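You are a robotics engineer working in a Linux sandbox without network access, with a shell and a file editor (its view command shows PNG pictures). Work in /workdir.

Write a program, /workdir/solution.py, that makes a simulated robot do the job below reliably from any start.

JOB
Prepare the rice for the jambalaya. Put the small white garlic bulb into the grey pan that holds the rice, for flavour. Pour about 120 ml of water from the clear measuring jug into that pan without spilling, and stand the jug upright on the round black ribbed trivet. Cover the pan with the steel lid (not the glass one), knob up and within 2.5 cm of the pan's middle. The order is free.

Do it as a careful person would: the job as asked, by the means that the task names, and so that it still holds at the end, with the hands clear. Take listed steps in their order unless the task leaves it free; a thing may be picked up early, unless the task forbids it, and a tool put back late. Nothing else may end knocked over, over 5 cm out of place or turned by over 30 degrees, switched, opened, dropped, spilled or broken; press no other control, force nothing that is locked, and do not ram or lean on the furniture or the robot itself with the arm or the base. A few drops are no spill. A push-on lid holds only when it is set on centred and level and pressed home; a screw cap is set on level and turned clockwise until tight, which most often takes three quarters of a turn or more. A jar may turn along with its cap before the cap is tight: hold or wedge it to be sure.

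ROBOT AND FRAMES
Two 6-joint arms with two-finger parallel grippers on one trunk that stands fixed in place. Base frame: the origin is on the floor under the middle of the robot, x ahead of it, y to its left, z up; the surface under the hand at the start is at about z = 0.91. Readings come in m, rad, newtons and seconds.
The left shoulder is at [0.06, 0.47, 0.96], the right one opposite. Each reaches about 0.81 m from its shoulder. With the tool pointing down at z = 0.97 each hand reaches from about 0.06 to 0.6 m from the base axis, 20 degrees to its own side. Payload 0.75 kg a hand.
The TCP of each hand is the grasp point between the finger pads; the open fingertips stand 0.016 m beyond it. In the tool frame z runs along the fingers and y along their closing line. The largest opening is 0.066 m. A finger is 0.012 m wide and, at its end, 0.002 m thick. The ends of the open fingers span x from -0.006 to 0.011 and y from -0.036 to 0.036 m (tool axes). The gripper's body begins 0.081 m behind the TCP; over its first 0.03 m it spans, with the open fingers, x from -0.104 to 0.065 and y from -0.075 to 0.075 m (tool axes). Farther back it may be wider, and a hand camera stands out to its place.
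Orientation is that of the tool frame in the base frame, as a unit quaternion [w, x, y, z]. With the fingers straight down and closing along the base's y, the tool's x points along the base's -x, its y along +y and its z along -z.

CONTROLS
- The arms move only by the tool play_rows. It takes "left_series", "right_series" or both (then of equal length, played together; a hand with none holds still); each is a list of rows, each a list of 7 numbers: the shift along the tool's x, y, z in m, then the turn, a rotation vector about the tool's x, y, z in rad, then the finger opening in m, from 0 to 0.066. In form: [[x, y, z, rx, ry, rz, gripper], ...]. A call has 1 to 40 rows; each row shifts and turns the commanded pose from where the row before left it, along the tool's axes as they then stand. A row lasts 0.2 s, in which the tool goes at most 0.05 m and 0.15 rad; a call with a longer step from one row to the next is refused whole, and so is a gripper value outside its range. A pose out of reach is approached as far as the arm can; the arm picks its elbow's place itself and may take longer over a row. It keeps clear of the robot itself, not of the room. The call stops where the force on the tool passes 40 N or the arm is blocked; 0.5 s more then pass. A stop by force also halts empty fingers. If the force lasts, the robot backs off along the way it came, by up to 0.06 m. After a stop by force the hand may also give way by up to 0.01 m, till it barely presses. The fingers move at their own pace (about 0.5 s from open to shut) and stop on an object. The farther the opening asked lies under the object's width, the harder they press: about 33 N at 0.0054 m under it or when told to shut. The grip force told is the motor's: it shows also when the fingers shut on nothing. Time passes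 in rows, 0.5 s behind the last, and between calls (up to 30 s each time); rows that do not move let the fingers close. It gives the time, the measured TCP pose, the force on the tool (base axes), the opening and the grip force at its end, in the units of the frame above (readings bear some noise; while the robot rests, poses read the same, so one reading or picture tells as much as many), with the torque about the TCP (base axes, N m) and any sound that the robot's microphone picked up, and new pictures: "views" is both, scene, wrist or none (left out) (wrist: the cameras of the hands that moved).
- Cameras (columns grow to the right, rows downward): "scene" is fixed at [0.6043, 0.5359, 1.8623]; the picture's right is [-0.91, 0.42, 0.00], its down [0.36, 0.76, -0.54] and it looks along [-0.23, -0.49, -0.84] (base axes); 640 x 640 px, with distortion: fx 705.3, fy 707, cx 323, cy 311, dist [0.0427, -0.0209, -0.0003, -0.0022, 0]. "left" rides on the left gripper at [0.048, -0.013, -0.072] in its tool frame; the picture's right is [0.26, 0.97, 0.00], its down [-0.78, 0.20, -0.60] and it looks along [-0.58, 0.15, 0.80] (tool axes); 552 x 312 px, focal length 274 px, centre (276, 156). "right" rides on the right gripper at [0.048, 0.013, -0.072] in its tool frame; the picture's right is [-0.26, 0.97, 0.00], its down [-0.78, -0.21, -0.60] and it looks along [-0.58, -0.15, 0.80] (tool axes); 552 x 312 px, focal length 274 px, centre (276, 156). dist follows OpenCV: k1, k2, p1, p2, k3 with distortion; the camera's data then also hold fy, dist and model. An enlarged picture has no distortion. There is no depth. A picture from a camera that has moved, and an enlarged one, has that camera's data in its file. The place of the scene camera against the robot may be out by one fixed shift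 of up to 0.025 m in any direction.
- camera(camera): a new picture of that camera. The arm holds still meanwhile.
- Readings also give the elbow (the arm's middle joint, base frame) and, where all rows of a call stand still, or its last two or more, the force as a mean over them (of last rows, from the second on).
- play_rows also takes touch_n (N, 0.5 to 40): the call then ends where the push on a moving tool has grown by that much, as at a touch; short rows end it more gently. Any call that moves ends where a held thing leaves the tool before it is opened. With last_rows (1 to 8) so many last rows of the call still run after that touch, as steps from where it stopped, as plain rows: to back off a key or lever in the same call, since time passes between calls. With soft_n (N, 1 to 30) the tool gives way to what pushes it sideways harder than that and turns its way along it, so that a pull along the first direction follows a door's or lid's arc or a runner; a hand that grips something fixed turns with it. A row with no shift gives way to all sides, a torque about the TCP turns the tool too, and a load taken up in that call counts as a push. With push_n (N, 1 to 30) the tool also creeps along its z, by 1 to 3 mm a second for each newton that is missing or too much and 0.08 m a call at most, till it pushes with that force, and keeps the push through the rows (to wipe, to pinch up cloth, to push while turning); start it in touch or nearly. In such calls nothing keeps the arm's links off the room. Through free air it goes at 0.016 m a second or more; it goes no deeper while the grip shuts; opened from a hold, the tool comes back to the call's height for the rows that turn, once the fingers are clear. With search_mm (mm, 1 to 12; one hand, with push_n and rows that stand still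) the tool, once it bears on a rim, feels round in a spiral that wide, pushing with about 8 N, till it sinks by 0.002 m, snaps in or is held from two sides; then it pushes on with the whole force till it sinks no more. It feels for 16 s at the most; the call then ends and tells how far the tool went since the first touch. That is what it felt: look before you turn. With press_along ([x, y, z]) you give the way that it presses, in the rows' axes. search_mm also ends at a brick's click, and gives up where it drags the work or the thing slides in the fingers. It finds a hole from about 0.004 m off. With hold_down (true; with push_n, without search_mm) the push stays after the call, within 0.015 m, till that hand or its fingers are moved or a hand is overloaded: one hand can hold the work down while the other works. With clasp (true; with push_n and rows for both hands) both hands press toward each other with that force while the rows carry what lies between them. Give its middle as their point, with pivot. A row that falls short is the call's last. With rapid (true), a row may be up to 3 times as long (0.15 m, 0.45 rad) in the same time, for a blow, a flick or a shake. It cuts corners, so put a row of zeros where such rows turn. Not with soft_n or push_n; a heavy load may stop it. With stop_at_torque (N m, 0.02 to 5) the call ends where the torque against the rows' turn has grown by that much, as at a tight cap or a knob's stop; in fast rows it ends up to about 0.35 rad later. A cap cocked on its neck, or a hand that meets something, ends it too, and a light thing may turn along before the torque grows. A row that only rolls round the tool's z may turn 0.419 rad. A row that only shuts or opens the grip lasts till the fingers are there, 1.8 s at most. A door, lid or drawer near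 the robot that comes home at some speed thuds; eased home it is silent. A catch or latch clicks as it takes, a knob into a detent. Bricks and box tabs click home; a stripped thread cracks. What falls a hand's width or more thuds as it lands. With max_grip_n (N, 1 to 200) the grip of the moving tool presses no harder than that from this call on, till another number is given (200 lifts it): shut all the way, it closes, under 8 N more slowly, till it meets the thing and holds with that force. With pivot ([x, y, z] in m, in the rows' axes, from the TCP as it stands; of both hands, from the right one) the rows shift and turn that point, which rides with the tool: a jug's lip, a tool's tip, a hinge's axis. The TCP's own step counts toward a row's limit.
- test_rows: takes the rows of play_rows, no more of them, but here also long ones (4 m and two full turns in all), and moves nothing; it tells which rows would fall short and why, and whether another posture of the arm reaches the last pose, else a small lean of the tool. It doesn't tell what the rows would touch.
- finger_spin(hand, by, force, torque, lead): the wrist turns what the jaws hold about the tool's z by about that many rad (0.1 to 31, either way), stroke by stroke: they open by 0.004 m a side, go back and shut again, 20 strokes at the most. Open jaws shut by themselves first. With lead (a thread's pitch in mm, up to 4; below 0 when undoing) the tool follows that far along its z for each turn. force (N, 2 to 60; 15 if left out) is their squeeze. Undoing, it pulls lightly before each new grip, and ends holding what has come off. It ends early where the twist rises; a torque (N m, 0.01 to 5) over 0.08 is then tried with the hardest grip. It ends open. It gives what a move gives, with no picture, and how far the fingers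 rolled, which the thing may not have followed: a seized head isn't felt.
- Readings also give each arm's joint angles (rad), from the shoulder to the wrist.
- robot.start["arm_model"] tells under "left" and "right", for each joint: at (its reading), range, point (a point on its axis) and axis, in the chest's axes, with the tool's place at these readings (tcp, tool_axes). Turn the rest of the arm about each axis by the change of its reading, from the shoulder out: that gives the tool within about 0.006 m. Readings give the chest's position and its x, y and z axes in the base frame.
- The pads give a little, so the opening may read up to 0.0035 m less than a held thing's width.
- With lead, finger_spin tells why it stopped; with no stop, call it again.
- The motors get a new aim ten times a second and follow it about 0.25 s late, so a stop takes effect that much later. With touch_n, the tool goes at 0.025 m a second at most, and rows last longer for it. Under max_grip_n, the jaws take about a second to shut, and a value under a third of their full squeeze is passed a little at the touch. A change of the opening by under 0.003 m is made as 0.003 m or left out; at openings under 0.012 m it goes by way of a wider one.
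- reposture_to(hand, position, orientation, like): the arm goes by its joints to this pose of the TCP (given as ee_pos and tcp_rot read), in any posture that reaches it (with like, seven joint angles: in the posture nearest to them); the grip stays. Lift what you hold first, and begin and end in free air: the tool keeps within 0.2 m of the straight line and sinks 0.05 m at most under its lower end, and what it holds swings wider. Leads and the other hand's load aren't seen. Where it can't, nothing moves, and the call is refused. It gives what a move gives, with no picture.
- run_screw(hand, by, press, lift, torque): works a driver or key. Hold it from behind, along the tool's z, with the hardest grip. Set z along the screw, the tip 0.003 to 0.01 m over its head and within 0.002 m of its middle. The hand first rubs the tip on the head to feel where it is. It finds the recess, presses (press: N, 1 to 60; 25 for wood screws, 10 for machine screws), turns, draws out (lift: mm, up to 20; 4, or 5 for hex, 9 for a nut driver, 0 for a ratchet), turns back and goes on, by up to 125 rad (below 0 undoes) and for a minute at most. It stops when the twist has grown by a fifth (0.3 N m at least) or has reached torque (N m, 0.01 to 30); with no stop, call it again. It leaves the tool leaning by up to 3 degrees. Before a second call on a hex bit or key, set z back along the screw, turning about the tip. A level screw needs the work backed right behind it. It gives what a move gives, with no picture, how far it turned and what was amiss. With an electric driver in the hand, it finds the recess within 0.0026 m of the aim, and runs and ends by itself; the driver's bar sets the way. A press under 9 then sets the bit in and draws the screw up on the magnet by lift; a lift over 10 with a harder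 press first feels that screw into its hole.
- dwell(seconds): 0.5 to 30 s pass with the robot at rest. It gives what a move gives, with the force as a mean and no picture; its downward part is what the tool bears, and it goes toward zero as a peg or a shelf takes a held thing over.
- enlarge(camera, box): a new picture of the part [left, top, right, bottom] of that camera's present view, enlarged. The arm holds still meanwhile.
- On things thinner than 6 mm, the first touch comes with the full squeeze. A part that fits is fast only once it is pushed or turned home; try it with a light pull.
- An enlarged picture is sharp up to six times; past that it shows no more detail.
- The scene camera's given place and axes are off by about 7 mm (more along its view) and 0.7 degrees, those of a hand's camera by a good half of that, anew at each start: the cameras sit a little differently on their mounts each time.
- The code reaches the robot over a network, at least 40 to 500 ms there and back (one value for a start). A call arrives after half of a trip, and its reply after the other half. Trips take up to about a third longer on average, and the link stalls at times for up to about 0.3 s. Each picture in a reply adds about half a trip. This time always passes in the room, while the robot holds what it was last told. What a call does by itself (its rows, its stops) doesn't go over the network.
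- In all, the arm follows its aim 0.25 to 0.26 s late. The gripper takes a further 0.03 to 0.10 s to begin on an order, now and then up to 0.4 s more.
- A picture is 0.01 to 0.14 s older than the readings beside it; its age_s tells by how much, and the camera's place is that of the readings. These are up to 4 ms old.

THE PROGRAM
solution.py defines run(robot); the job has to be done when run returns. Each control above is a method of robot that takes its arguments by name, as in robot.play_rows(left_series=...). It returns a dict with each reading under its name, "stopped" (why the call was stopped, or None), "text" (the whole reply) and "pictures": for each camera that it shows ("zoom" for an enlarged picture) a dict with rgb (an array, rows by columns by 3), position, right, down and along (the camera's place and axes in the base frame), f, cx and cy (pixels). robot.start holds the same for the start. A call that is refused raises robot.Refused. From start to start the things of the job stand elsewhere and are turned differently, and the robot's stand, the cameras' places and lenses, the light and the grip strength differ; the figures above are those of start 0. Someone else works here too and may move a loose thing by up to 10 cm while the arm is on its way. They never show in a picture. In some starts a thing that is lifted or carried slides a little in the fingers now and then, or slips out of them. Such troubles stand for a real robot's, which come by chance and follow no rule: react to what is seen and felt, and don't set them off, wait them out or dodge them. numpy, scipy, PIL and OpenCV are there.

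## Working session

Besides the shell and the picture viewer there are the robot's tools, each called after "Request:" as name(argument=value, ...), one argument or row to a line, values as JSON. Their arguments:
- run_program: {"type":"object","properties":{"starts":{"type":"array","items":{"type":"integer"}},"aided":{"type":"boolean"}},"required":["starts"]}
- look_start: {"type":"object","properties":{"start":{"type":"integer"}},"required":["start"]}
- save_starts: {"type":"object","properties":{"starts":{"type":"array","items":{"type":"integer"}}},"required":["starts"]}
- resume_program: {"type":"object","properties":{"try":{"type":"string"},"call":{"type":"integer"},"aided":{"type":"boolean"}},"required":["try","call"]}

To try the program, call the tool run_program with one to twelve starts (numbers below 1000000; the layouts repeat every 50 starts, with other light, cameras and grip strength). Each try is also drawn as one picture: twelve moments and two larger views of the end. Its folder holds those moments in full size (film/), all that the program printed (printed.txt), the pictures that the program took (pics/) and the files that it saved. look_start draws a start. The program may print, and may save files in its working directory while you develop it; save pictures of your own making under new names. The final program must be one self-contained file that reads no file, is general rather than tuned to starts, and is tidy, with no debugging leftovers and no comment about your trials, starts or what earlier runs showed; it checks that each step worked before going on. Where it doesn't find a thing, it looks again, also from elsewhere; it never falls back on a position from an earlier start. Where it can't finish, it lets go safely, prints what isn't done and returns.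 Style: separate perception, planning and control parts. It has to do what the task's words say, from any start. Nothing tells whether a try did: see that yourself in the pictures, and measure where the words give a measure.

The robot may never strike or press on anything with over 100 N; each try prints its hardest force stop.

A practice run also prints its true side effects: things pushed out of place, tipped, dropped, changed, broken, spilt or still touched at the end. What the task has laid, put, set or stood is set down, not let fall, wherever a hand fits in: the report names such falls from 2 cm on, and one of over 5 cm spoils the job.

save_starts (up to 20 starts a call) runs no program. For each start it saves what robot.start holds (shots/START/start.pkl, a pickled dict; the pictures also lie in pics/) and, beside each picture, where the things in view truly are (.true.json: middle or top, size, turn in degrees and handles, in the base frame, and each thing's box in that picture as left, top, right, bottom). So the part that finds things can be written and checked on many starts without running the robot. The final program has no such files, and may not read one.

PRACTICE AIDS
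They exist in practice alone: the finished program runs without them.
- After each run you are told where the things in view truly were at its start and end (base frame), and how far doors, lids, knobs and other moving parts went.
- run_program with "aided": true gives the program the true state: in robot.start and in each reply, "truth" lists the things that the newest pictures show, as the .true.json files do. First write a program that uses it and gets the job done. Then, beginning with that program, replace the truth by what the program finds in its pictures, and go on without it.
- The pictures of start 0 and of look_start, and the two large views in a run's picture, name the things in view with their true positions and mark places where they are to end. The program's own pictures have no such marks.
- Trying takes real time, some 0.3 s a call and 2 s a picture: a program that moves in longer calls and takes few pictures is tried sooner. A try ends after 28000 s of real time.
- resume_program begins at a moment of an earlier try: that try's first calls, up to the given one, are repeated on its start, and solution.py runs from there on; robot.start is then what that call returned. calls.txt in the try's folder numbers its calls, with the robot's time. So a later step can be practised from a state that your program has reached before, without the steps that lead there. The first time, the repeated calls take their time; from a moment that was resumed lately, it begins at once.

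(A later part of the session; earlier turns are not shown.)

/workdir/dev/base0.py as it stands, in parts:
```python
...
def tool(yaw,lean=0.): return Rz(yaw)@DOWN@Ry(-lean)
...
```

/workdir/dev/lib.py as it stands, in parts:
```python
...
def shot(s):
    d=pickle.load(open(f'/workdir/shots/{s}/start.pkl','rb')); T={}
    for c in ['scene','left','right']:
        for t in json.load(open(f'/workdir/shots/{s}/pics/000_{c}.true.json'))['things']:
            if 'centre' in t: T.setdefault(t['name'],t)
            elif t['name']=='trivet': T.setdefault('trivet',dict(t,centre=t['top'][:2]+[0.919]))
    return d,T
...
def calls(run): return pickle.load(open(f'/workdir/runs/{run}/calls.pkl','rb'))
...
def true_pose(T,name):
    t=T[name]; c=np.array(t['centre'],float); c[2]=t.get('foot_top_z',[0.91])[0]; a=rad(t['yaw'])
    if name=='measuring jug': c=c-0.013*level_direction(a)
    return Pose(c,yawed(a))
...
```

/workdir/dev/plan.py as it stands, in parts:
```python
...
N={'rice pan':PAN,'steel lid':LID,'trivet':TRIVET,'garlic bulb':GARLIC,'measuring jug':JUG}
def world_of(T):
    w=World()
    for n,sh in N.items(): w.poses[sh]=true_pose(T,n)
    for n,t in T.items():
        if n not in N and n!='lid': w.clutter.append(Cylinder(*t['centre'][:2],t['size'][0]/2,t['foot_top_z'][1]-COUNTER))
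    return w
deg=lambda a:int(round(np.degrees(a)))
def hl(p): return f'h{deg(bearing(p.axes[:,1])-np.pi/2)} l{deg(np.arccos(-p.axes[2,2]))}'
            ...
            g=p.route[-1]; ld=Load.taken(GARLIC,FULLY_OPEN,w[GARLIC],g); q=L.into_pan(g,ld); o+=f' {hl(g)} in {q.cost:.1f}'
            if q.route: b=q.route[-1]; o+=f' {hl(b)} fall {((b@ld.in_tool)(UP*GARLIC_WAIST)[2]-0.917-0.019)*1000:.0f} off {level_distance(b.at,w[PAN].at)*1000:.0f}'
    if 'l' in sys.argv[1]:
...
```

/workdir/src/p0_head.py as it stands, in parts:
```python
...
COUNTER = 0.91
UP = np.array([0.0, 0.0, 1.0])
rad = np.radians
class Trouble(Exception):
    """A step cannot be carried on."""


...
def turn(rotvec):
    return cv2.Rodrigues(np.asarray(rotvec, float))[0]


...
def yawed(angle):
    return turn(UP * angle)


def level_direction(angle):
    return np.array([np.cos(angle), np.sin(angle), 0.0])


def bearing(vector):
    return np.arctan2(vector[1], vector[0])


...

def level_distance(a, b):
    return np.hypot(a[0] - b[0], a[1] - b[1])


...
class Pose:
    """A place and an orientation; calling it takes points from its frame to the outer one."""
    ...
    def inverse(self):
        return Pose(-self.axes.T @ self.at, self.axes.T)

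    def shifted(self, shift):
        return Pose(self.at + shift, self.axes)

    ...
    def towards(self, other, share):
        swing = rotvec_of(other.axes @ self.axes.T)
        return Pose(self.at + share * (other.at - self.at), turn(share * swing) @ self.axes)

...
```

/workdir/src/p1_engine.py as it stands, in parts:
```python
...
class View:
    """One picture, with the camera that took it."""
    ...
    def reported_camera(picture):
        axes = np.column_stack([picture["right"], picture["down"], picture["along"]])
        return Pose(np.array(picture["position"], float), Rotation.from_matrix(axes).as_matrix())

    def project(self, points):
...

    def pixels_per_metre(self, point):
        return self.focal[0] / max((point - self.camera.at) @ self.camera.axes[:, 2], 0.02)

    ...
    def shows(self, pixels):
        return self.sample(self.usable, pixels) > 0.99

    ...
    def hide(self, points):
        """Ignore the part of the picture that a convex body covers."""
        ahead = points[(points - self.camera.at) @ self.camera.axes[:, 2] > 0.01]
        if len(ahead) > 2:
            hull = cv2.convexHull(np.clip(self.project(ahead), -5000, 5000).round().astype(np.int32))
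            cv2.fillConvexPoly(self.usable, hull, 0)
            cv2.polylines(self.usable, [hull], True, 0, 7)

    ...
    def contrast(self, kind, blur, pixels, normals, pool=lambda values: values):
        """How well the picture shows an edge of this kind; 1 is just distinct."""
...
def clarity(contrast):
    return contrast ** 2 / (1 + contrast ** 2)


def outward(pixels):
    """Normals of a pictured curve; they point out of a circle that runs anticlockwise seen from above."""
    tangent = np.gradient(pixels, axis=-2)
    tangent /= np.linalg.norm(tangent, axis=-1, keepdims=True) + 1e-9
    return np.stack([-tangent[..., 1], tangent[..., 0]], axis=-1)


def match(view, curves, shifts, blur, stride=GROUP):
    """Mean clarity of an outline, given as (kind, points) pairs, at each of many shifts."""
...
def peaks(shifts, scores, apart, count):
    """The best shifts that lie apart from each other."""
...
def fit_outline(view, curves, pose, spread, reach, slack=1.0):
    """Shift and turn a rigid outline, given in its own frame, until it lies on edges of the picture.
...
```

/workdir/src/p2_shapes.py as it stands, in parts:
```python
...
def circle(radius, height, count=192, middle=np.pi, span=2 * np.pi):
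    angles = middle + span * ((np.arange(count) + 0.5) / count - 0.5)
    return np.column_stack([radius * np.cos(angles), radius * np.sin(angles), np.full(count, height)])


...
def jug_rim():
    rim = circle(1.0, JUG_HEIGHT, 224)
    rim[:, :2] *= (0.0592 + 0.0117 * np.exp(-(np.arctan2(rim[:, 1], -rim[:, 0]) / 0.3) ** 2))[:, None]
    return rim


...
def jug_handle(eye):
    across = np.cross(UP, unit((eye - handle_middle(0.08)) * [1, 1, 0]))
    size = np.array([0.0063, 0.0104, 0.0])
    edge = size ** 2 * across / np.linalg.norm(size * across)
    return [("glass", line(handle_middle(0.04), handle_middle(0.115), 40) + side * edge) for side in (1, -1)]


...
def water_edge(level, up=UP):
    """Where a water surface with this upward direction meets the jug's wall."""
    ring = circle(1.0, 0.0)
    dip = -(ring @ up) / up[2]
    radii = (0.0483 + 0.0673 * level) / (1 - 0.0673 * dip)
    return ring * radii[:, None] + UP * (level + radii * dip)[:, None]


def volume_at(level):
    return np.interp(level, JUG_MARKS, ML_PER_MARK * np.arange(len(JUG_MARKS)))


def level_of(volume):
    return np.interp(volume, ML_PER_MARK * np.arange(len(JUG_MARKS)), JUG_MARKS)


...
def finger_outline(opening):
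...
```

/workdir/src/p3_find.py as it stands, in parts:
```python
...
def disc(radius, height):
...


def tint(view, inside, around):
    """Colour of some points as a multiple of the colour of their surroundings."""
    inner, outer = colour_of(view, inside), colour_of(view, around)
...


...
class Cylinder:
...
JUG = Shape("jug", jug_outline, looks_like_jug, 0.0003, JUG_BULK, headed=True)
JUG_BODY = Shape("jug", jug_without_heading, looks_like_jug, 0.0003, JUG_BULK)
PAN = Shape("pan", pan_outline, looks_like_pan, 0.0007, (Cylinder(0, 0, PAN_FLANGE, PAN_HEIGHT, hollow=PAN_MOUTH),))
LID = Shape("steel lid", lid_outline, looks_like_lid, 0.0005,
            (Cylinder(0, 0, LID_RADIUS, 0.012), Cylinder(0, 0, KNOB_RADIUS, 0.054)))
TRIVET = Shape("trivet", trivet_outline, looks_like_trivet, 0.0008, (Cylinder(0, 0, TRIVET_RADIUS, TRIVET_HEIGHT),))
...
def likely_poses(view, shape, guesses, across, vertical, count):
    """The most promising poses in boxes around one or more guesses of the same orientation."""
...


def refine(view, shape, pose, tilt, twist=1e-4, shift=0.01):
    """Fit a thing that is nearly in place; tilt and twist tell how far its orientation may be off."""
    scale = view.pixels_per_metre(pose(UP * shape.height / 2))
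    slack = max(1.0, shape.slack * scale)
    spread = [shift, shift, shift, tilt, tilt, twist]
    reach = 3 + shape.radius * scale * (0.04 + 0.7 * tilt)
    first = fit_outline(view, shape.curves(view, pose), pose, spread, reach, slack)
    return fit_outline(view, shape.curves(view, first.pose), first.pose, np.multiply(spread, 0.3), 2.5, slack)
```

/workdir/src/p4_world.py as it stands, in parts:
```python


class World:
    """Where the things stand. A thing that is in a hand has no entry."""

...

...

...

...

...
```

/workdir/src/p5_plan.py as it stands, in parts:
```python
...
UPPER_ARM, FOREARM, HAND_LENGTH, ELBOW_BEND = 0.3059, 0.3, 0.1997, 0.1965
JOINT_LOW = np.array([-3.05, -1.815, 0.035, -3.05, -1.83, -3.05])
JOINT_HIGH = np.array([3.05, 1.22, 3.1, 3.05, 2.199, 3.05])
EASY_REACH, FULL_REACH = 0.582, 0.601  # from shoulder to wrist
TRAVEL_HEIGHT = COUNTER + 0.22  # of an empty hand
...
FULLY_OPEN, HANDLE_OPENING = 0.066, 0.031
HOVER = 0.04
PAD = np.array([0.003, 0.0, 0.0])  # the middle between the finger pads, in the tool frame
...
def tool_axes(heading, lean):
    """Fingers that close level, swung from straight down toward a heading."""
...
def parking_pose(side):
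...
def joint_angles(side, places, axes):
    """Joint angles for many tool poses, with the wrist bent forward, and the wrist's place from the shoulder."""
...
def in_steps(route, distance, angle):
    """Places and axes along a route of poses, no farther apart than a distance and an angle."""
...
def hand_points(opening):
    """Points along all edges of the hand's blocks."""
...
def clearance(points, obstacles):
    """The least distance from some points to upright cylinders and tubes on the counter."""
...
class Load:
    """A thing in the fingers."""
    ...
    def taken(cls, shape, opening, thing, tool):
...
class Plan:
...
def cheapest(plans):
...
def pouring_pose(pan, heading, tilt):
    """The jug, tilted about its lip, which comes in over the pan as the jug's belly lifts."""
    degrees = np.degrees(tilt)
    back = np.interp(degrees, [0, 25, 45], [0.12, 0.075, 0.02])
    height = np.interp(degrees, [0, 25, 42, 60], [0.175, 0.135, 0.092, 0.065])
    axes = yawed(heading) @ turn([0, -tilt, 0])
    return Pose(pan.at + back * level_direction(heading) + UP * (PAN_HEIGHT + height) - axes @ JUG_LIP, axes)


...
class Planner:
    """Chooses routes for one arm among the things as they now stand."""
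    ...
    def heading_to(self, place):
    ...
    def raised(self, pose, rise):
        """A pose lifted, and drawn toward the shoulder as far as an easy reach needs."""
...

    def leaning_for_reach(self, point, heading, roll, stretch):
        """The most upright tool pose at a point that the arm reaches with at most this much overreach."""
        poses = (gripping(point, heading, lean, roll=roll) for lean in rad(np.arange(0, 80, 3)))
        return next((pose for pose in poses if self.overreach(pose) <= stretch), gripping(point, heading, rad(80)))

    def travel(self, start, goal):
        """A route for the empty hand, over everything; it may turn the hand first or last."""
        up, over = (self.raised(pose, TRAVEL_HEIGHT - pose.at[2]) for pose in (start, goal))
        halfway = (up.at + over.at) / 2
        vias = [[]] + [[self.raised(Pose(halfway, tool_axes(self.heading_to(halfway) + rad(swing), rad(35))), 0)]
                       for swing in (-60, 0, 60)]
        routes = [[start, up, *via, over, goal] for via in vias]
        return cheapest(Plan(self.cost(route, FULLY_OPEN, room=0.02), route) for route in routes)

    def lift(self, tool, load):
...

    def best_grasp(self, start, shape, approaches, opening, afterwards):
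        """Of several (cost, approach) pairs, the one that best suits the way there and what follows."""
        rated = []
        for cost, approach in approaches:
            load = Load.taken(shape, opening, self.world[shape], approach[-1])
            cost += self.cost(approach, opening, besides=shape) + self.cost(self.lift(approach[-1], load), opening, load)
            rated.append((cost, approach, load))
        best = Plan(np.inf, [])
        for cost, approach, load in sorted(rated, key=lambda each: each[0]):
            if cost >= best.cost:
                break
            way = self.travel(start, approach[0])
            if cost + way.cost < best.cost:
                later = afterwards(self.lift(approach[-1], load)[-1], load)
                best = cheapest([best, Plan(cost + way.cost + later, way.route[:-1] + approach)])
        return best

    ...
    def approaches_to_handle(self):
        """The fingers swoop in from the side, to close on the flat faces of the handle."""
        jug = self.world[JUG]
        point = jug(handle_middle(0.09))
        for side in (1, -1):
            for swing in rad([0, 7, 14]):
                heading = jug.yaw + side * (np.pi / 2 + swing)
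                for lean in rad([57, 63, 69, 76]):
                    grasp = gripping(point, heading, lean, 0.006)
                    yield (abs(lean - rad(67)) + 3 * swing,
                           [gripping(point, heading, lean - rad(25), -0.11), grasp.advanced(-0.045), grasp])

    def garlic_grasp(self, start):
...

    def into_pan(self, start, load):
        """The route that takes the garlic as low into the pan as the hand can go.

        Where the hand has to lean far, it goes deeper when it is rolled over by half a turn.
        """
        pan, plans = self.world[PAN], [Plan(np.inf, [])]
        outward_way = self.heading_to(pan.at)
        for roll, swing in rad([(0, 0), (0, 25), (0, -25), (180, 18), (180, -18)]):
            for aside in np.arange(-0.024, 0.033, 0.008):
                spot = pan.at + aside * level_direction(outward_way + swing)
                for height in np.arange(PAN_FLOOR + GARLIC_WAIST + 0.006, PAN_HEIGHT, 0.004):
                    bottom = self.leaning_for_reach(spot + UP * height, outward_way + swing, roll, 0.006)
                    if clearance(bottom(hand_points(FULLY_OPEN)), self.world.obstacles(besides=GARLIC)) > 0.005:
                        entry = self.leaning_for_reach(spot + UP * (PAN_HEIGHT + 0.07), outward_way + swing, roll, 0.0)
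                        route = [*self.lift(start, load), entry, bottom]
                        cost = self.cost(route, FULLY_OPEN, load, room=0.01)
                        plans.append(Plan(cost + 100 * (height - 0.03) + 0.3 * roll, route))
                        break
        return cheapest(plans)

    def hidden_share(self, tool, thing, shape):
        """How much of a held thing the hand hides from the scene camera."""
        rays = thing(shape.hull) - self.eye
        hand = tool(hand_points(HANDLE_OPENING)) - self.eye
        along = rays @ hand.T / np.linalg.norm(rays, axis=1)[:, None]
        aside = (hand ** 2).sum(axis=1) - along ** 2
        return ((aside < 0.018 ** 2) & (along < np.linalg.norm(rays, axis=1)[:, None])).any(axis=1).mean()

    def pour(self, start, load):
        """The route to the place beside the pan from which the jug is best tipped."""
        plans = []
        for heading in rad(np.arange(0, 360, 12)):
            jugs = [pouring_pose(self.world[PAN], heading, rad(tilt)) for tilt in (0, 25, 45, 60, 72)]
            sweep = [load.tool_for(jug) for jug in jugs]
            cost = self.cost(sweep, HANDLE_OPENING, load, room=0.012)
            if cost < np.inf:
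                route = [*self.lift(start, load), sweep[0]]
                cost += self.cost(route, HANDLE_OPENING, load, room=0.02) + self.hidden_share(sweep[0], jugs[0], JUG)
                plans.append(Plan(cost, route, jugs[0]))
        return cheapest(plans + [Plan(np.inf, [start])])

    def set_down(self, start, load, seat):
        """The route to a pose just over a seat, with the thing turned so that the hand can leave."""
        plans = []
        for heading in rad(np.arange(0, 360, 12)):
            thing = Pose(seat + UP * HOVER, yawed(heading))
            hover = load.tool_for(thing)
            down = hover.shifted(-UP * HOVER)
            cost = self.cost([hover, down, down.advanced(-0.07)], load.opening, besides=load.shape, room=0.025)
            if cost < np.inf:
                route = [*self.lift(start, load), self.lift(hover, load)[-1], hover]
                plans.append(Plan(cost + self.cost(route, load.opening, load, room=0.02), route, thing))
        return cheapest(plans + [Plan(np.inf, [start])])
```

```bash
cd /workdir; python3 - <<'E'
p='src/p5_plan.py'; s=open(p).read()
a=s.index("    def into_pan"); b=s.index("    def hidden_share")
s=s[:a]+'''    def deepest_in_pan(self, spot, heading, roll):
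        """The lowest pose over a spot in the pan at which the hand, even if a little off, misses the rim."""
        play = np.array([[-0.004], [0.0], [0.004]]) * level_direction(heading)
        obstacles = self.world.obstacles(besides=GARLIC)
        for height in np.arange(PAN_FLOOR + GARLIC_WAIST + 0.007, PAN_HEIGHT + 0.02, 0.003):
            pose = self.leaning_for_reach(spot + UP * height, heading, roll, 0.012)
            if clearance(pose(hand_points(FULLY_OPEN)) + play[:, None], obstacles) > 0:
                break
        return pose

    def into_pan(self, start, load):
        """The route over the pan, and down to just above the lowest place that the hand can take the garlic to.

        Where the hand has to lean far, it goes deeper when it is rolled over by half a turn.
        """
        pan, plans = self.world[PAN], []
        for roll, swing in rad([(0, 0), (0, 25), (0, -25), (180, 15), (180, -15)]):
            heading = self.heading_to(pan.at) + swing
            for aside in np.arange(-0.016, 0.025, 0.008):
                spot = pan.at + aside * level_direction(heading)
                bottom = self.deepest_in_pan(spot, heading, roll)
                entry = self.leaning_for_reach(spot + UP * (PAN_HEIGHT + 0.07), heading, roll, 0.005)
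                route = [*self.lift(start, load), entry, bottom.shifted(UP * LAST_BIT)]
                cost = self.cost(route[:-1], FULLY_OPEN, load) + 100 * (bottom.at[2] - COUNTER) + 0.2 * roll
                plans.append(Plan(cost + 5 * abs(aside), route))
        return cheapest(plans)

'''+s[b:]
s=s.replace("HOVER = 0.04","HOVER, LAST_BIT = 0.04, 0.015  # heights from which a thing is lowered")
s=s.replace("for lean in rad(np.arange(0, 80, 3)))","for lean in rad(np.arange(0, 80, 2)))")
open(p,'w').write(s)
p='dev/plan.py'; s=open(p).read()
s=s.replace("-0.917-0.019)","-0.917-0.019-LAST_BIT)")
open(p,'w').write(s)
E
for s in 27 12 17 22 44 0 10 20 2 4; do python3 dev/plan.py g $s $((s+1)); done
cat > dev/t.py <<'E'
import sys; sys.argv=sys.argv[:1]
exec(open('/workdir/dev/plan.py').read())
for s in (8,):
    d,T=shot(s); w=world_of(T); jug=w[JUG]; R=Planner('right',np.zeros(3),w,np.array(d['pictures']['scene']['position']))
    print(s,'jug',jug.at[:2],deg(jug.yaw),'pan',w[PAN].at[:2],'jar',T['oregano jar']['centre'][:2],'triv',w[TRIVET].at[:2])
    for c,ap in list(R.approaches_to_handle())[:12]:
        g=ap[-1]; ld=Load.taken(JUG,0.031,jug,g); lf=R.lift(g,ld); P=ap+lf[-1:]
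        q,wr=joint_angles('right',np.array([p.at for p in P]),np.array([p.axes for p in P]))
        print(hl(g),np.degrees(q[:,3:5]).round().astype(int).tolist(),'ap %.1f lift %.1f travel %.1f pour %.1f'%(R.cost(ap,0.031,besides=JUG),R.cost(lf,0.031,ld),R.travel(parking_pose('right'),ap[0]).cost,R.pour(lf[-1],ld).cost))
E
python3 dev/t.py
```

```text
27: G 0.4 h-27 l10 in 8.0 h-40 l44 fall 46 off 6 1.4s
12: G 0.4 h-50 l10 in 8.3 h-45 l40 fall 49 off 14 1.4s
17: G 0.3 h-32 l10 in 7.2 h-46 l36 fall 36 off 14 1.3s
22: G 0.3 h-40 l10 in 6.8 h-49 l34 fall 33 off 14 1.1s
44: G 0.3 h-38 l10 in 6.5 h-239 l40 fall 28 off 6 1.1s
0: G 0.4 h-33 l10 in 5.6 h-242 l32 fall 18 off 3 1.1s
10: G 0.3 h-26 l10 in 5.0 h-240 l26 fall 12 off 3 0.9s
20: G 0.3 h-24 l10 in 4.5 h-244 l20 fall 5 off 11 0.8s
2: G 0.3 h-42 l10 in 3.9 h-239 l14 fall -1 off 11 0.6s
4: G 0.4 h-39 l10 in 3.3 h-58 l14 fall -1 off 11 0.5s
8 jug [ 0.3731 -0.0733] -77 pan [0.495 0.131] jar [0.44, -0.43] triv [ 0.59 -0.14]
h13 l57 [[-23, 67], [-69, 42], [-74, 37], [-48, 51]] ap 0.0 lift 0.0 travel 0.3 pour inf
h13 l63 [[-31, 62], [-82, 44], [-88, 39], [-58, 47]] ap 0.0 lift 0.0 travel 0.4 pour inf
h13 l69 [[-39, 58], [-94, 47], [-100, 43], [-70, 45]] ap 0.0 lift 0.0 travel 0.4 pour inf
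h13 l76 [[-51, 55], [-105, 54], [-111, 49], [-84, 45]] ap 0.0 lift 0.0 travel 0.5 pour inf
h20 l57 [[-19, 64], [-69, 33], [-77, 28], [-42, 44]] ap 0.1 lift 0.0 travel 0.3 pour inf
h20 l63 [[-26, 57], [-87, 35], [-95, 30], [-53, 39]] ap 0.1 lift 0.0 travel 0.4 pour inf
h20 l69 [[-35, 51], [-102, 39], [-110, 35], [-67, 36]] ap 0.1 lift 0.0 travel 0.4 pour inf
h20 l76 [[-47, 47], [-115, 46], [-123, 43], [-85, 35]] ap 0.1 lift 0.0 travel 0.5 pour inf
h27 l57 [[-14, 61], [-68, 24], [-78, 20], [-33, 37]] ap 0.1 lift 0.1 travel 0.3 pour inf
h27 l63 [[-19, 53], [-93, 24], [-105, 22], [-45, 31]] ap 0.1 lift 0.1 travel 0.4 pour inf
h27 l69 [[-27, 46], [-113, 29], [-124, 28], [-61, 26]] ap 0.1 lift 0.0 travel 0.4 pour inf
h27 l76 [[-40, 39], [-129, 39], [-137, 37], [-87, 25]] ap 0.1 lift 0.0 travel 0.4 pour inf
```

```bash
cd /workdir; python3 - <<'E'
p='src/p5_plan.py'; s=open(p).read()
s=s.replace("[0.12, 0.075, 0.02])","[0.125, 0.08, 0.025])").replace("[0.175, 0.135, 0.092, 0.065]","[0.135, 0.125, 0.092, 0.065]")
s=s.replace("rad([57, 63, 69, 76])","rad([57, 63, 69, 76, 83])")
s=s.replace('''                route = [*self.lift(start, load), sweep[0]]
                cost += self.cost(route, HANDLE_OPENING, load, room=0.02) + self.hidden_share(sweep[0], jugs[0], JUG)
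                plans.append(Plan(cost, route, jugs[0]))''','''                way = self.carry(start, sweep[0], load)
                plans.append(Plan(cost + way.cost + self.hidden_share(sweep[0], jugs[0], JUG), way.route, jugs[0]))''')
s=s.replace('''                route = [*self.lift(start, load), self.lift(hover, load)[-1], hover]
                plans.append(Plan(cost + self.cost(route, load.opening, load, room=0.02), route, thing))''','''                way = self.carry(start, hover, load)
                plans.append(Plan(cost + way.cost, way.route, thing))''')
s=s.replace('''    def best_grasp(''','''    def carry(self, start, goal, load):
        """A route with a load, which goes up over other things as far as it needs to."""
        up, over = self.lift(start, load), self.lift(goal, load)[-1]
        routes = [[*up, over, goal], [*up, goal]]
        return cheapest(Plan(self.cost(route, load.opening, load), route) for route in routes)

    def best_grasp(''')
open(p,'w').write(s)
E
python3 dev/plan.py j 8 9
cat > dev/t.py <<'E'
import sys; sys.argv=sys.argv[:1]
exec(open('/workdir/dev/plan.py').read())
for s in (27,12):
    d,T=shot(s); w=world_of(T); L=Planner('left',np.zeros(3),w,np.array(d['pictures']['scene']['position']))
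    g=L.garlic_grasp(parking_pose('left')).route[-1]; ld=Load.taken(GARLIC,0.066,w[GARLIC],g); pan=w[PAN]
    for swing in(15,-15):
        h=L.heading_to(pan.at)+rad(swing)
        for a in(0,0.008,0.016):
            spot=pan.at+a*level_direction(h); b=L.deepest_in_pan(spot,h,np.pi); e=L.leaning_for_reach(spot+UP*0.174,h,np.pi,0.005)
            route=[*L.lift(g,ld),e]; pl,ax=in_steps(route,0.025,0.12); q,wr=joint_angles('left',pl,ax)
            print(s,swing,a,hl(b),b.at[2].round(3),hl(e),'cost',L.cost(route,0.066,ld),np.degrees(q[-1,3:]).round(),np.degrees(q[:,4].min()).round(),np.linalg.norm(wr,axis=1).max().round(3),np.degrees(q[::4,5]).round())
E
python3 dev/t.py
```

```text
8: J yaw -77 1.8 h13 l83 pour -72 0.7 hid 0.34 triv -96 0.1 1.6s
27 15 0 h-205 l46 0.988 h-205 l60 cost 0.11058677208295764 [ -26.   41. -149.] 41.0 0.584 [  -0.   -0.   -4.  -22.  -41.  -61.  -81. -104. -138.]
27 15 0.008 h-205 l48 0.985 h-205 l62 cost 0.13798557526467875 [ -28.   39. -148.] 39.0 0.585 [  -0.   -0.   -4.  -22.  -41.  -60.  -79. -103. -137.]
27 15 0.016 h-205 l50 0.982 h-205 l66 cost 0.5085088460374323 [ -33.   34. -143.] 34.0 0.583 [  -0.   -0.   -4.  -21.  -39.  -57.  -75.  -97. -131.]
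27 -15 0 h-235 l46 0.988 h-235 l60 cost 0.20096247468659445 [ 26.  41. 149.] 41.0 0.588 [ -0.  -0.   6.  30.  55.  78. 101. 130.]
27 -15 0.008 h-235 l48 0.985 h-235 l62 cost 0.25407574148948525 [ 28.  39. 148.] 39.0 0.589 [ -0.  -0.   6.  30.  55.  78. 100. 128.]
27 -15 0.016 h-235 l50 0.982 h-235 l66 cost 0.6682736461502858 [ 33.  34. 143.] 34.0 0.59 [ -0.  -0.   5.  29.  54.  76.  96. 123.]
12 15 0 h-210 l46 0.988 h-210 l58 cost inf [ -24.   44. -151.] 44.0 0.616 [  -0.    0.   -6.  -33.  -58.  -82. -100. -125.]
12 15 0.008 h-210 l48 0.985 h-210 l62 cost inf [ -28.   39. -148.] 39.0 0.616 [  -0.    0.   -6.  -32.  -57.  -81.  -97. -121.]
12 15 0.016 h-210 l50 0.982 h-210 l64 cost inf [ -30.   37. -146.] 37.0 0.618 [  -0.    0.   -6.  -32.  -57.  -80.  -96. -119.]
12 -15 0 h-240 l46 0.988 h-240 l58 cost inf [ 24.  44. 151.] 44.0 0.611 [ -0.   0.   5.  31.  54.  75.  93. 117. 151.]
12 -15 0.008 h-240 l48 0.985 h-240 l62 cost inf [ 28.  39. 148.] 39.0 0.611 [ -0.   0.   5.  30.  53.  73.  90. 113. 148.]
12 -15 0.016 h-240 l50 0.982 h-240 l64 cost inf [ 30.  37. 146.] 37.0 0.613 [ -0.   0.   5.  30.  53.  73.  89. 111. 146.]
```

```bash
cd /workdir; python3 - <<'E'
p='src/p5_plan.py'; s=open(p).read()
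s=s.replace('''    def leaning_for_reach(''','''    def between(self, a, b):
        """Poses on the way from one to another that keep within an easy reach."""
        return [self.raised(a.towards(b, share), 0.0) for share in (0.25, 0.5, 0.75)]

    def leaning_for_reach(''')
s=s.replace('''        vias = [[]] + [[''','''        vias = [self.between(up, over)] + [[''')
s=s.replace("routes = [[*up, over, goal], [*up, goal]]","routes = [[*up, *self.between(up[-1], over), over, goal], [*up, goal]]")
s=s.replace("                route = [*self.lift(start, load), entry, bottom.shifted(UP * LAST_BIT)]","                route = [*up, *self.between(up[-1], entry), entry, bottom.shifted(UP * LAST_BIT)]")
s=s.replace("        pan, plans = self.world[PAN], []\n        for roll","        pan, up, plans = self.world[PAN], self.lift(start, load), []\n        for roll")
s=s.replace("(180, 15), (180, -15)]","(180, 9), (180, -9), (180, 18), (180, -18)]").replace("heading, roll, 0.012)","heading, roll, 0.016)")
s=s.replace("for lean in rad(np.arange(0, 80, 2)))","for lean in rad(np.arange(0, 80, 1.5)))")
open(p,'w').write(s)
E
for s in 27 12 17 22 11 26 44 0; do python3 dev/plan.py g $s $((s+1)); done
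python3 - <<'E'
exec(open('/workdir/dev/lib.py').read())
st,C=calls('012_start21')
print(C[0][3]['text']); print([k for k in st]); print({k:(v if k!='rgb' else v.shape) for k,v in st['pictures']['left'].items()})
for n,nm,kw,r in C:
    if nm=='enlarge': print(kw,{k:(v if k!='rgb' else v.shape) for k,v in r['pictures']['zoom'].items()},r['text']); break
st,C=calls('010_start4')
for n,nm,kw,r in C:
    if nm=='camera': print(list(r),r['text']); break
E
grep -h "reposture" runs/*/calls.txt | head -5;  grep -h "reposture" runs/*/printed.txt | cut -c1-300| head
```

```text
27: G 0.4 h-27 l10 in 7.4 h-229 l42 fall 37 off 2 2.0s
12: G 0.4 h-50 l10 in 7.2 h-234 l44 fall 34 off 6 2.0s
17: G 0.3 h-32 l10 in 6.6 h-235 l40 fall 28 off 6 1.7s
22: G 0.3 h-40 l10 in 6.5 h-247 l40 fall 28 off 6 1.6s
11: G 0.4 h-36 l10 in 6.4 h-235 l38 fall 24 off 6 1.6s
26: G 0.4 h-40 l10 in 6.4 h-246 l38 fall 24 off 6 1.4s
44: G 0.3 h-38 l10 in 6.2 h-242 l38 fall 24 off 6 1.6s
0: G 0.4 h-33 l10 in 5.6 h-245 l32 fall 18 off 3 1.3s
time_s: 2.8
left_ee_pos: [0.3676, 0.1925, 1.0709]
left_tcp_rot: [0.077, 0.358, 0.93, -0.026]
left_force: [-9.4, 9.9, -5.3]
left_ft_torque: [0.3, 0.36, 0.08]
left_gripper_width: 0.066
left_grip_force: 0.1
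left_joint angles: [0.738, 0.077, 0.0, 1.45, -0.009, 1.454, 0.003]
left_elbow: [0.121, 0.4149, 1.2549]
right_ee_pos: [0.3004, -0.4704, 1.1578]
right_tcp_rot: [-0.004, 0.002, 1.0, -0.001]
right_force: [0.7, -0.2, 1.5]
right_ft_torque: [0.07, -0.04, 0.01]
right_gripper_width: 0.066
right_grip_force: 0.1
right_joint angles: [0.0, -0.335, 0.0, 1.585, -0.002, 1.901, 0.002]
right_elbow: [0.0169, -0.4698, 1.2629]
left joints allow a turn about the tool's z of: [2.967, -2.967]
chest position: [-0.0, 0.0002, 0.9601]
chest axes: [[1.0, 0.0, 0.0], [0.0, 1.0, 0.0], [0.0, 0.0, 1.0]]
['stopped', 'text', 'time_s', 'left_ee_pos', 'left_tcp_rot', 'left_force', 'left_ft_torque', 'left_gripper_width', 'left_grip_force', 'left_joint angles', 'left_elbow', 'right_ee_pos', 'right_tcp_rot', 'right_force', 'right_ft_torque', 'right_gripper_width', 'right_grip_force', 'right_joint angles', 'right_elbow', 'chest position', 'chest axes', 'truth', 'pictures', 'arm_model']
{'position': array([0.2523, 0.4558, 1.2308]), 'right': array([-0.2576,  0.9662,  0.0013]), 'down': array([0.7784, 0.2068, 0.5927]), 'along': array([ 0.5724,  0.1537, -0.8055]), 'f': 274.2, 'cx': 276.0, 'cy': 156.0, 'age_s': 0.13, 'rgb': (312, 552, 3)}
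{'camera': 'scene', 'box': [225, 133, 445, 353]} {'position': array([ 0.5918, -0.4825,  1.8693]), 'right': array([0.896 , 0.4441, 0.    ]), 'down': array([ 0.386 , -0.7788, -0.4944]), 'along': array([-0.2196,  0.443 , -0.8692]), 'f': 2049.9, 'cx': 284.8, 'cy': 516.6, 'age_s': 0.109, 'rgb': (640, 640, 3)} 2.91 times; it has an f, cx and cy of its own
['stopped', 'text', 'taken', 'truth', 'pictures'] taken
```

```bash
cd /workdir; python3 - <<'E'
p='src/p5_plan.py'; s=open(p).read()
s=s.replace("[-3.05, -1.815, 0.035, -3.05, -1.83, -3.05]","[-2.96, -1.815, 0.035, -2.96, -1.83, -2.96]").replace("[3.05, 1.22, 3.1, 3.05, 2.199, 3.05]","[2.96, 1.22, 3.1, 2.96, 2.199, 2.96]")
s=s.replace('''    def travel(self''','''    def viewpoint(self, point, mount):
        """A pose from which the hand's camera looks down at a point."""
        axes = tool_axes(self.heading_to(point), rad(6))
        pose = Pose(point - axes @ (mount.at + 0.29 * mount.axes[:, 2]), axes)
        return self.raised(pose, TRAVEL_HEIGHT - pose.at[2])

    def travel(self''')
open(p,'w').write(s)
p='src/p0_head.py'; s=open(p).read()
s=s.replace('''    """A step cannot be carried on."""
''','''    """The job cannot be carried on."""


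class Setback(Trouble):
    """A step went wrong in a way that another attempt may mend."""
''')
s=s.replace('''def level_distance(a, b):''','''def righting(rotation):
    """The least turn that stands a frame's z upright."""
    axis = np.cross(rotation[:, 2], UP)
    return turn(axis * np.arccos(np.clip(rotation[2, 2], -1, 1)) / max(np.linalg.norm(axis), 1e-9))


def level_distance(a, b):''')
open(p,'w').write(s)
p='src/p1_engine.py'; s=open(p).read()
s=s.replace('''    def pixels_per_metre(''','''    def place_of(self, pixel, height):
        """Where the ray through a pixel passes a height."""
        ray = self.camera.axes @ [*((pixel - self.centre) / self.focal), 1.0]
        return self.camera.at + ray * (height - self.camera.at[2]) / min(ray[2], -1e-3)

    def pixels_per_metre(''')
open(p,'w').write(s)
p='src/p3_find.py'; s=open(p).read()
s=s[:s.index("def refine(")]+'''def refine(view, shape, pose, tilt, twist=1e-4, shift=(0.01, 0.01, 0.01)):
    """Fit a thing that is nearly in place; tilt and twist tell how far its orientation may be off."""
    scale = view.pixels_per_metre(pose(UP * shape.height / 2))
    slack = max(1.0, shape.slack * scale)
    spread = [*shift, tilt, tilt, twist]
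    reach = 3 + shape.radius * scale * (0.04 + 0.7 * tilt)
    first = fit_outline(view, shape.curves(view, pose), pose, spread, reach, slack)
    return fit_outline(view, shape.curves(view, first.pose), first.pose, np.multiply(spread, 0.3), 2.5, slack)


def best_of(view, shape, sightings, least):
    sightings = [each for each in sightings if each.merit > least and shape.plausible(view, each.pose)]
    return max(sightings, key=lambda each: each.merit, default=None)


def locate(view, shape, guess, across, vertical, tilt, least=0.45):
    """The best sighting of a thing in a box around a guess, or None."""
    leans = [np.zeros(3)]
    if tilt > 0.04:
        leans += [tilt * level_direction(angle) for angle in rad(np.arange(0, 360, 60))]
    guesses = [guess.turned(turn(lean), guess(UP * shape.height / 2)) for lean in leans]
    shift = np.minimum([across, across, vertical], 0.02) / 2
    sightings = [refine(view, shape, pose, min(tilt, 0.04), 0.05 if shape.headed else 1e-4, shift)
                 for each in guesses for pose in likely_poses(view, shape, [each], across, vertical, 2)]
    return best_of(view, shape, sightings, least)


def with_heading(view, body, least=0.45):
    """The whole jug, given its round body: spout and handle are tried all the way round."""
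    poses = [body @ Pose(np.zeros(3), yawed(angle)) for angle in rad(np.arange(0, 360, 2))]
    scores = []
    for pose in poses:
        curves = [("glint", jug_rim()[92:132])] + jug_handle(pose.inverse()(view.camera.at))
        scores.append(match(view, [(kind, pose(points)) for kind, points in curves], np.zeros((1, 3)), 1.5, 2)[0])
    headings = peaks(np.array([pose.axes[:, 0] for pose in poses]), np.array(scores), 0.15, 4)
    turned = [body @ Pose(np.zeros(3), yawed(bearing(body.axes.T @ heading))) for heading in headings]
    return best_of(view, JUG, [refine(view, JUG, pose, 0.01, 0.04, [0.002] * 3) for pose in turned], least)


def water_in(view, jug, least, most):
    """The volume of water in a nearly upright jug, and how much its edge stands out from the other levels."""
    levels, up = np.arange(level_of(least), level_of(most), 0.0001), jug.axes.T @ UP
    pixels = view.project(jug(np.stack([water_edge(level, up) for level in levels])))
    visible = view.shows(pixels)
    edges = clarity(view.contrast("water", 1.5, pixels, outward(pixels)) / 2) * visible
    scores = edges.sum(axis=1) / np.maximum(visible.sum(axis=1), 0.5 * pixels.shape[1])
    return volume_at(levels[scores.argmax()]), scores.max() - np.median(scores)


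def spice_jars(view):
    """Cylinders under all yellow patches the size of a jar's cap."""
    red, green, blue = np.moveaxis(cv2.GaussianBlur(view.rgb, (0, 0), 1.0), 2, 0)
    yellow = (green > 1.5 * blue + 15) & (green > 0.62 * red) & (green < 1.05 * red) & (view.usable > 0)
    _, _, stats, middles = cv2.connectedComponentsWithStats(yellow.astype(np.uint8))
    jars = []
    for area, middle in zip(stats[1:, cv2.CC_STAT_AREA], middles[1:]):
        place = view.place_of(middle, COUNTER + 0.098)
        if 0.02 < np.sqrt(area) / view.pixels_per_metre(place) < 0.055:
            jars.append(Cylinder(place[0], place[1], 0.026, 0.106))
    return jars


def camera_mount(picture, tool, opening):
    """The hand camera's pose in the tool frame, corrected by where it shows the fingers."""
    reported = tool.inverse() @ View.reported_camera(picture)
    view, curves = View(picture, reported), finger_outline(opening)
    shifts = np.mgrid[-12:13:1.5, -12:13:1.5, -8:9:4].reshape(3, -1).T / 1000
    rough = Pose(shifts[match(view, curves, shifts, 2.0).argmax()], np.eye(3))
    fingers = fit_outline(view, curves, rough, [0.005] * 3 + [0.007] * 3, 6)
    return fingers.pose.inverse() @ reported if fingers.support > 0.5 else reported
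'''
open(p,'w').write(s)
p='src/p4_world.py'; s=open(p).read()
s+='''
    def has_room_for(self, shape, place):
        return all(level_distance(pose.at, place) > other.radius + shape.radius - 0.025
                   for other, pose in self.poses.items() if other is not shape)

    def hide_pan(self, view, guess):
        """Ignore the pan where it stands in front of a thing on the counter."""
        if PAN in self.poses and guess.at[2] < COUNTER + 0.03:
            pan, eye = self[PAN], view.camera.at
            if level_distance(pan.at, guess.at) > PAN_FLANGE and level_distance(pan.at, eye) < level_distance(guess.at, eye):
                view.hide(pan(PAN.hull))

    def candidates(self, view, shape, vertical, tilt):
        """Sightings of a thing anywhere on the free counter, the likeliest first."""
        for other in (PAN, LID, TRIVET):
            if other in self.poses and other is not shape:
                view.hide(self[other](other.hull))
        tiles = [Pose(np.array([x, y, COUNTER]), np.eye(3))
                 for x in (0.35, 0.55, 0.75) for y in (-0.5, -0.3, -0.1, 0.1, 0.3, 0.5)]
        poses = [pose for pose in likely_poses(view, shape, tiles, 0.1, vertical, 60)
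                 if self.has_room_for(shape, pose.at) and shape.plausible(view, pose)]
        sightings = [refine(view, shape, pose, tilt) for pose in poses[:8]]
        return sorted((each for each in sightings if each.merit > 0.35), key=lambda each: -each.merit)


class SceneCamera:
    """Finds and measures things with the fixed camera. Its frame, once levelled, is the world's."""

    def __init__(self, robot, world, arms):
        self.robot, self.world, self.arms = robot, world, arms
        self.picture = robot.start["pictures"]["scene"]
        self.correction = None

    @property
    def eye(self):
        return np.array(self.picture["position"])

    def view_of(self, picture):
        camera = View.reported_camera(picture)
        view = View(picture, self.correction @ camera if self.correction else camera)
        for arm in self.arms:
            for block in arm.blocks():
                view.hide(block)
        return view

    def overview(self):
        self.picture = self.robot.camera(camera="scene")["pictures"]["scene"]
        return self.view_of(self.picture)

    def close_up(self, point, radius):
        whole = self.view_of(self.picture)
        half = int(np.clip(radius * whole.pixels_per_metre(point), 54, min(whole.width, whole.height) // 2))
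        column, row = np.clip(whole.project(point), half, [whole.width - half, whole.height - half]).astype(int).tolist()
        box = [column - half, row - half, column + half, row + half]
        return self.view_of(self.robot.enlarge(camera="scene", box=box)["pictures"]["zoom"])

    def look_at(self, shape, guess, margin):
        view = self.close_up(guess(UP * shape.height / 2), (0.115 if shape is JUG else shape.radius) + margin)
        self.world.hide_pan(view, guess)
        return view

    def confirm(self, shape, guess):
        """Take a close look at a standing thing; if it is about there, enter it in the world."""
        view = self.look_at(shape, guess, 0.03)
        guess = self.on_level(guess, guess.at[2])
        sighting = locate(view, JUG_BODY if shape is JUG else shape, guess, 0.018, 0.012, 0.02, least=0.5)
        if sighting and shape is JUG:
            sighting = with_heading(view, sighting.pose)
        if not sighting:
            return False
        pose = sighting.pose
        if not self.correction:
            pose = self.level_by(pose)
        self.world.poses[shape] = self.on_level(pose, COUNTER) if pose.at[2] < COUNTER + 0.01 else pose
        return True

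    def level_by(self, standing):
        """Correct the camera's pose so that a thing stands upright on the counter."""
        rotation = righting(standing.axes)
        foot = standing.at * [1, 1, 0] + UP * COUNTER
        self.correction = Pose(foot - rotation @ standing.at, rotation)
        return self.correction @ standing

    def on_level(self, pose, height):
        """A pose stood upright, and slid along the line of sight to a height."""
        ray = pose.at - self.eye
        return Pose(pose.at + ray * (height - pose.at[2]) / ray[2], yawed(pose.yaw))

    def find(self, shape):
        """Look for a thing where it last was, then all over the picture, then all over it enlarged."""
        last = self.world.poses.pop(shape, None)
        if last and self.confirm(shape, last):
            return True
        spots = [np.array([x, y, COUNTER]) for y in (0.15, -0.15, 0.45, -0.45) for x in (0.4, 0.7)]
        if last:
            spots.sort(key=lambda spot: level_distance(spot, last.at))
        for spot in [None] + spots:
            view = self.overview() if spot is None else self.close_up(spot, 0.27)
            sought, vertical = JUG_BODY if shape is JUG else shape, 0.008 if self.correction else 0.03
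            for candidate in self.world.candidates(view, sought, vertical, 0.012)[:3 if spot is None else 1]:
                if candidate.merit > 0.45 and self.confirm(shape, candidate.pose):
                    return True
        return False
'''
open(p,'w').write(s)
E
cat > dev/wide.py <<'E'
import sys; A=sys.argv[:]; sys.argv=A[:1]
exec(open('/workdir/dev/plan.py').read())
for name in A[1].split(','):
  t0=time.time(); out=[]; tints=[]; bt=[]
  for s in range(int(A[2]),int(A[3])):
    d,T=shot(s); pic=d['pictures']['scene']; v=View(pic); w=World(); sc=SceneCamera(type('R',(),{'start':d}),w,[])
    f=locate(v,PAN,true_pose(T,'rice pan'),0.045,0.03,0.015); w.poses[PAN]=sc.level_by(f.pose); off=w[PAN].at-true_pose(T,'rice pan').at
    if name=='jars':
        J=spice_jars(sc.view_of(pic)); K=spice_jars(View(d['pictures']['right'])); o=np.array(T['oregano jar']['centre'][:2] if 'oregano jar' in T else [9,9])
        e=lambda J,off:min([np.hypot(j.x-off[0]-o[0],j.y-off[1]-o[1]) for j in J]+[9.99])
        out.append(f'{s}:{e(J,off)*1000:.0f}/{e(K,0*off)*1000:.0f}'+''.join(f'(FALSE {j.x:.2f},{j.y:.2f})' for j in J+K if j.x<0.8 and -0.38<j.y<0.6)); continue
    for n in ('steel lid','trivet','measuring jug','garlic bulb'):
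        if n==name: break
        w.poses[N[n]]=true_pose(T,n).shifted(off)
    sh=N[name]; sh=JUG_BODY if sh is JUG else sh; P=true_pose(T,name).shifted(off); v=sc.view_of(pic)
    c=w.candidates(v,sh,0.008,0.012)
    good=[i for i,f in enumerate(c) if level_distance(f.pose.at,P.at)<0.025]; bad=[f.merit for f in c if level_distance(f.pose.at,P.at)>=0.025]
    if not good or good[0]>0 or c[0].merit<0.55: out.append(f'{s}:'+('MISS' if not good else f"#{good[0]} {c[good[0]].merit:.2f}")+f'/{max(bad+[0]):.2f}')
    if sh is JUG_BODY:
        tt=lambda p:(lambda t:(0.75*t[1]+0.25*t[2])/t[0])(tint(v,p(disc(0.03,0.03)),p(circle(0.1,0.0))))
        if good: tints.append(tt(c[good[0]].pose))
        bt+=[tt(f.pose) for f in c if level_distance(f.pose.at,P.at)>0.1]
  print(name,'%.1fs'%((time.time()-t0)/(int(A[3])-int(A[2]))),' | '.join(out))
  if tints: print(np.sort(tints).round(3),np.percentile(bt,[10,50,75,90,100]))
E
(python3 dev/wide.py "jars,steel lid,trivet" 0 60 > /tmp/a.txt & python3 dev/wide.py "measuring jug,garlic bulb" 0 60 > /tmp/b.txt; wait); cat /tmp/a.txt /tmp/b.txt
```

```text
jars 0.1s 0:6/18 | 1:9990/17 | 2:8/3 | 3:12/21 | 4:12/14 | 5:7/21 | 6:13/17 | 7:9/9(FALSE -1.13,-0.37) | 8:7/10 | 9:9990/20 | 10:13/9 | 11:7/40 | 12:9990/17 | 13:8/19 | 14:5/18 | 15:9990/10 | 16:9990/30 | 17:20/26 | 18:13/9 | 19:7/12 | 20:11/24 | 21:9990/17 | 22:9990/9 | 23:9990/4 | 24:10/11 | 25:10/13 | 26:9990/9990 | 27:1543/7 | 28:9/13 | 29:6/17(FALSE 0.73,-0.37) | 30:3/8 | 31:9990/4 | 32:9990/3 | 33:13/12 | 34:2/12 | 35:2/12 | 36:12/1 | 37:9990/12 | 38:10/26 | 39:9/5 | 40:8/18 | 41:11/17 | 42:9990/14 | 43:12/4 | 44:5/11 | 45:10/16(FALSE 0.73,-0.37) | 46:1/16 | 47:10/8 | 48:12/4 | 49:1/30 | 50:5/26 | 51:10/11 | 52:12/1 | 53:15/22 | 54:9990/14 | 55:2/21 | 56:9990/12 | 57:5/5(FALSE 0.74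,-0.33) | 58:46/8(FALSE 0.76,-0.24) | 59:14/19
steel lid 0.9s 
trivet 0.7s 3:#0 0.45/0.00 | 9:#0 0.53/0.00 | 12:#0 0.51/0.00 | 21:#0 0.40/0.00 | 37:#0 0.42/0.00 | 43:#0 0.46/0.00 | 44:#0 0.55/0.00 | 54:#0 0.43/0.00
measuring jug 1.4s 7:#3 0.56/0.80 | 16:#0 0.53/0.36
[0.96  0.979 0.999 1.027 1.028 1.038 1.038 1.039 1.04  1.041 1.046 1.046 1.047 1.047 1.048 1.049 1.049 1.05  1.051 1.051 1.051 1.051 1.051 1.052 1.053 1.055 1.055 1.056 1.056 1.056 1.056 1.056 1.056
 1.056 1.058 1.059 1.059 1.06  1.061 1.061 1.061 1.062 1.063 1.064 1.064 1.065 1.065 1.065 1.065 1.066 1.067 1.069 1.071 1.072 1.075 1.077 1.08  1.08  1.081 1.131] [0.477  0.9568 1.0095 1.0642 1.9184]
garlic bulb 0.7s 8:MISS/0.56 | 38:#2 0.46/0.55
```

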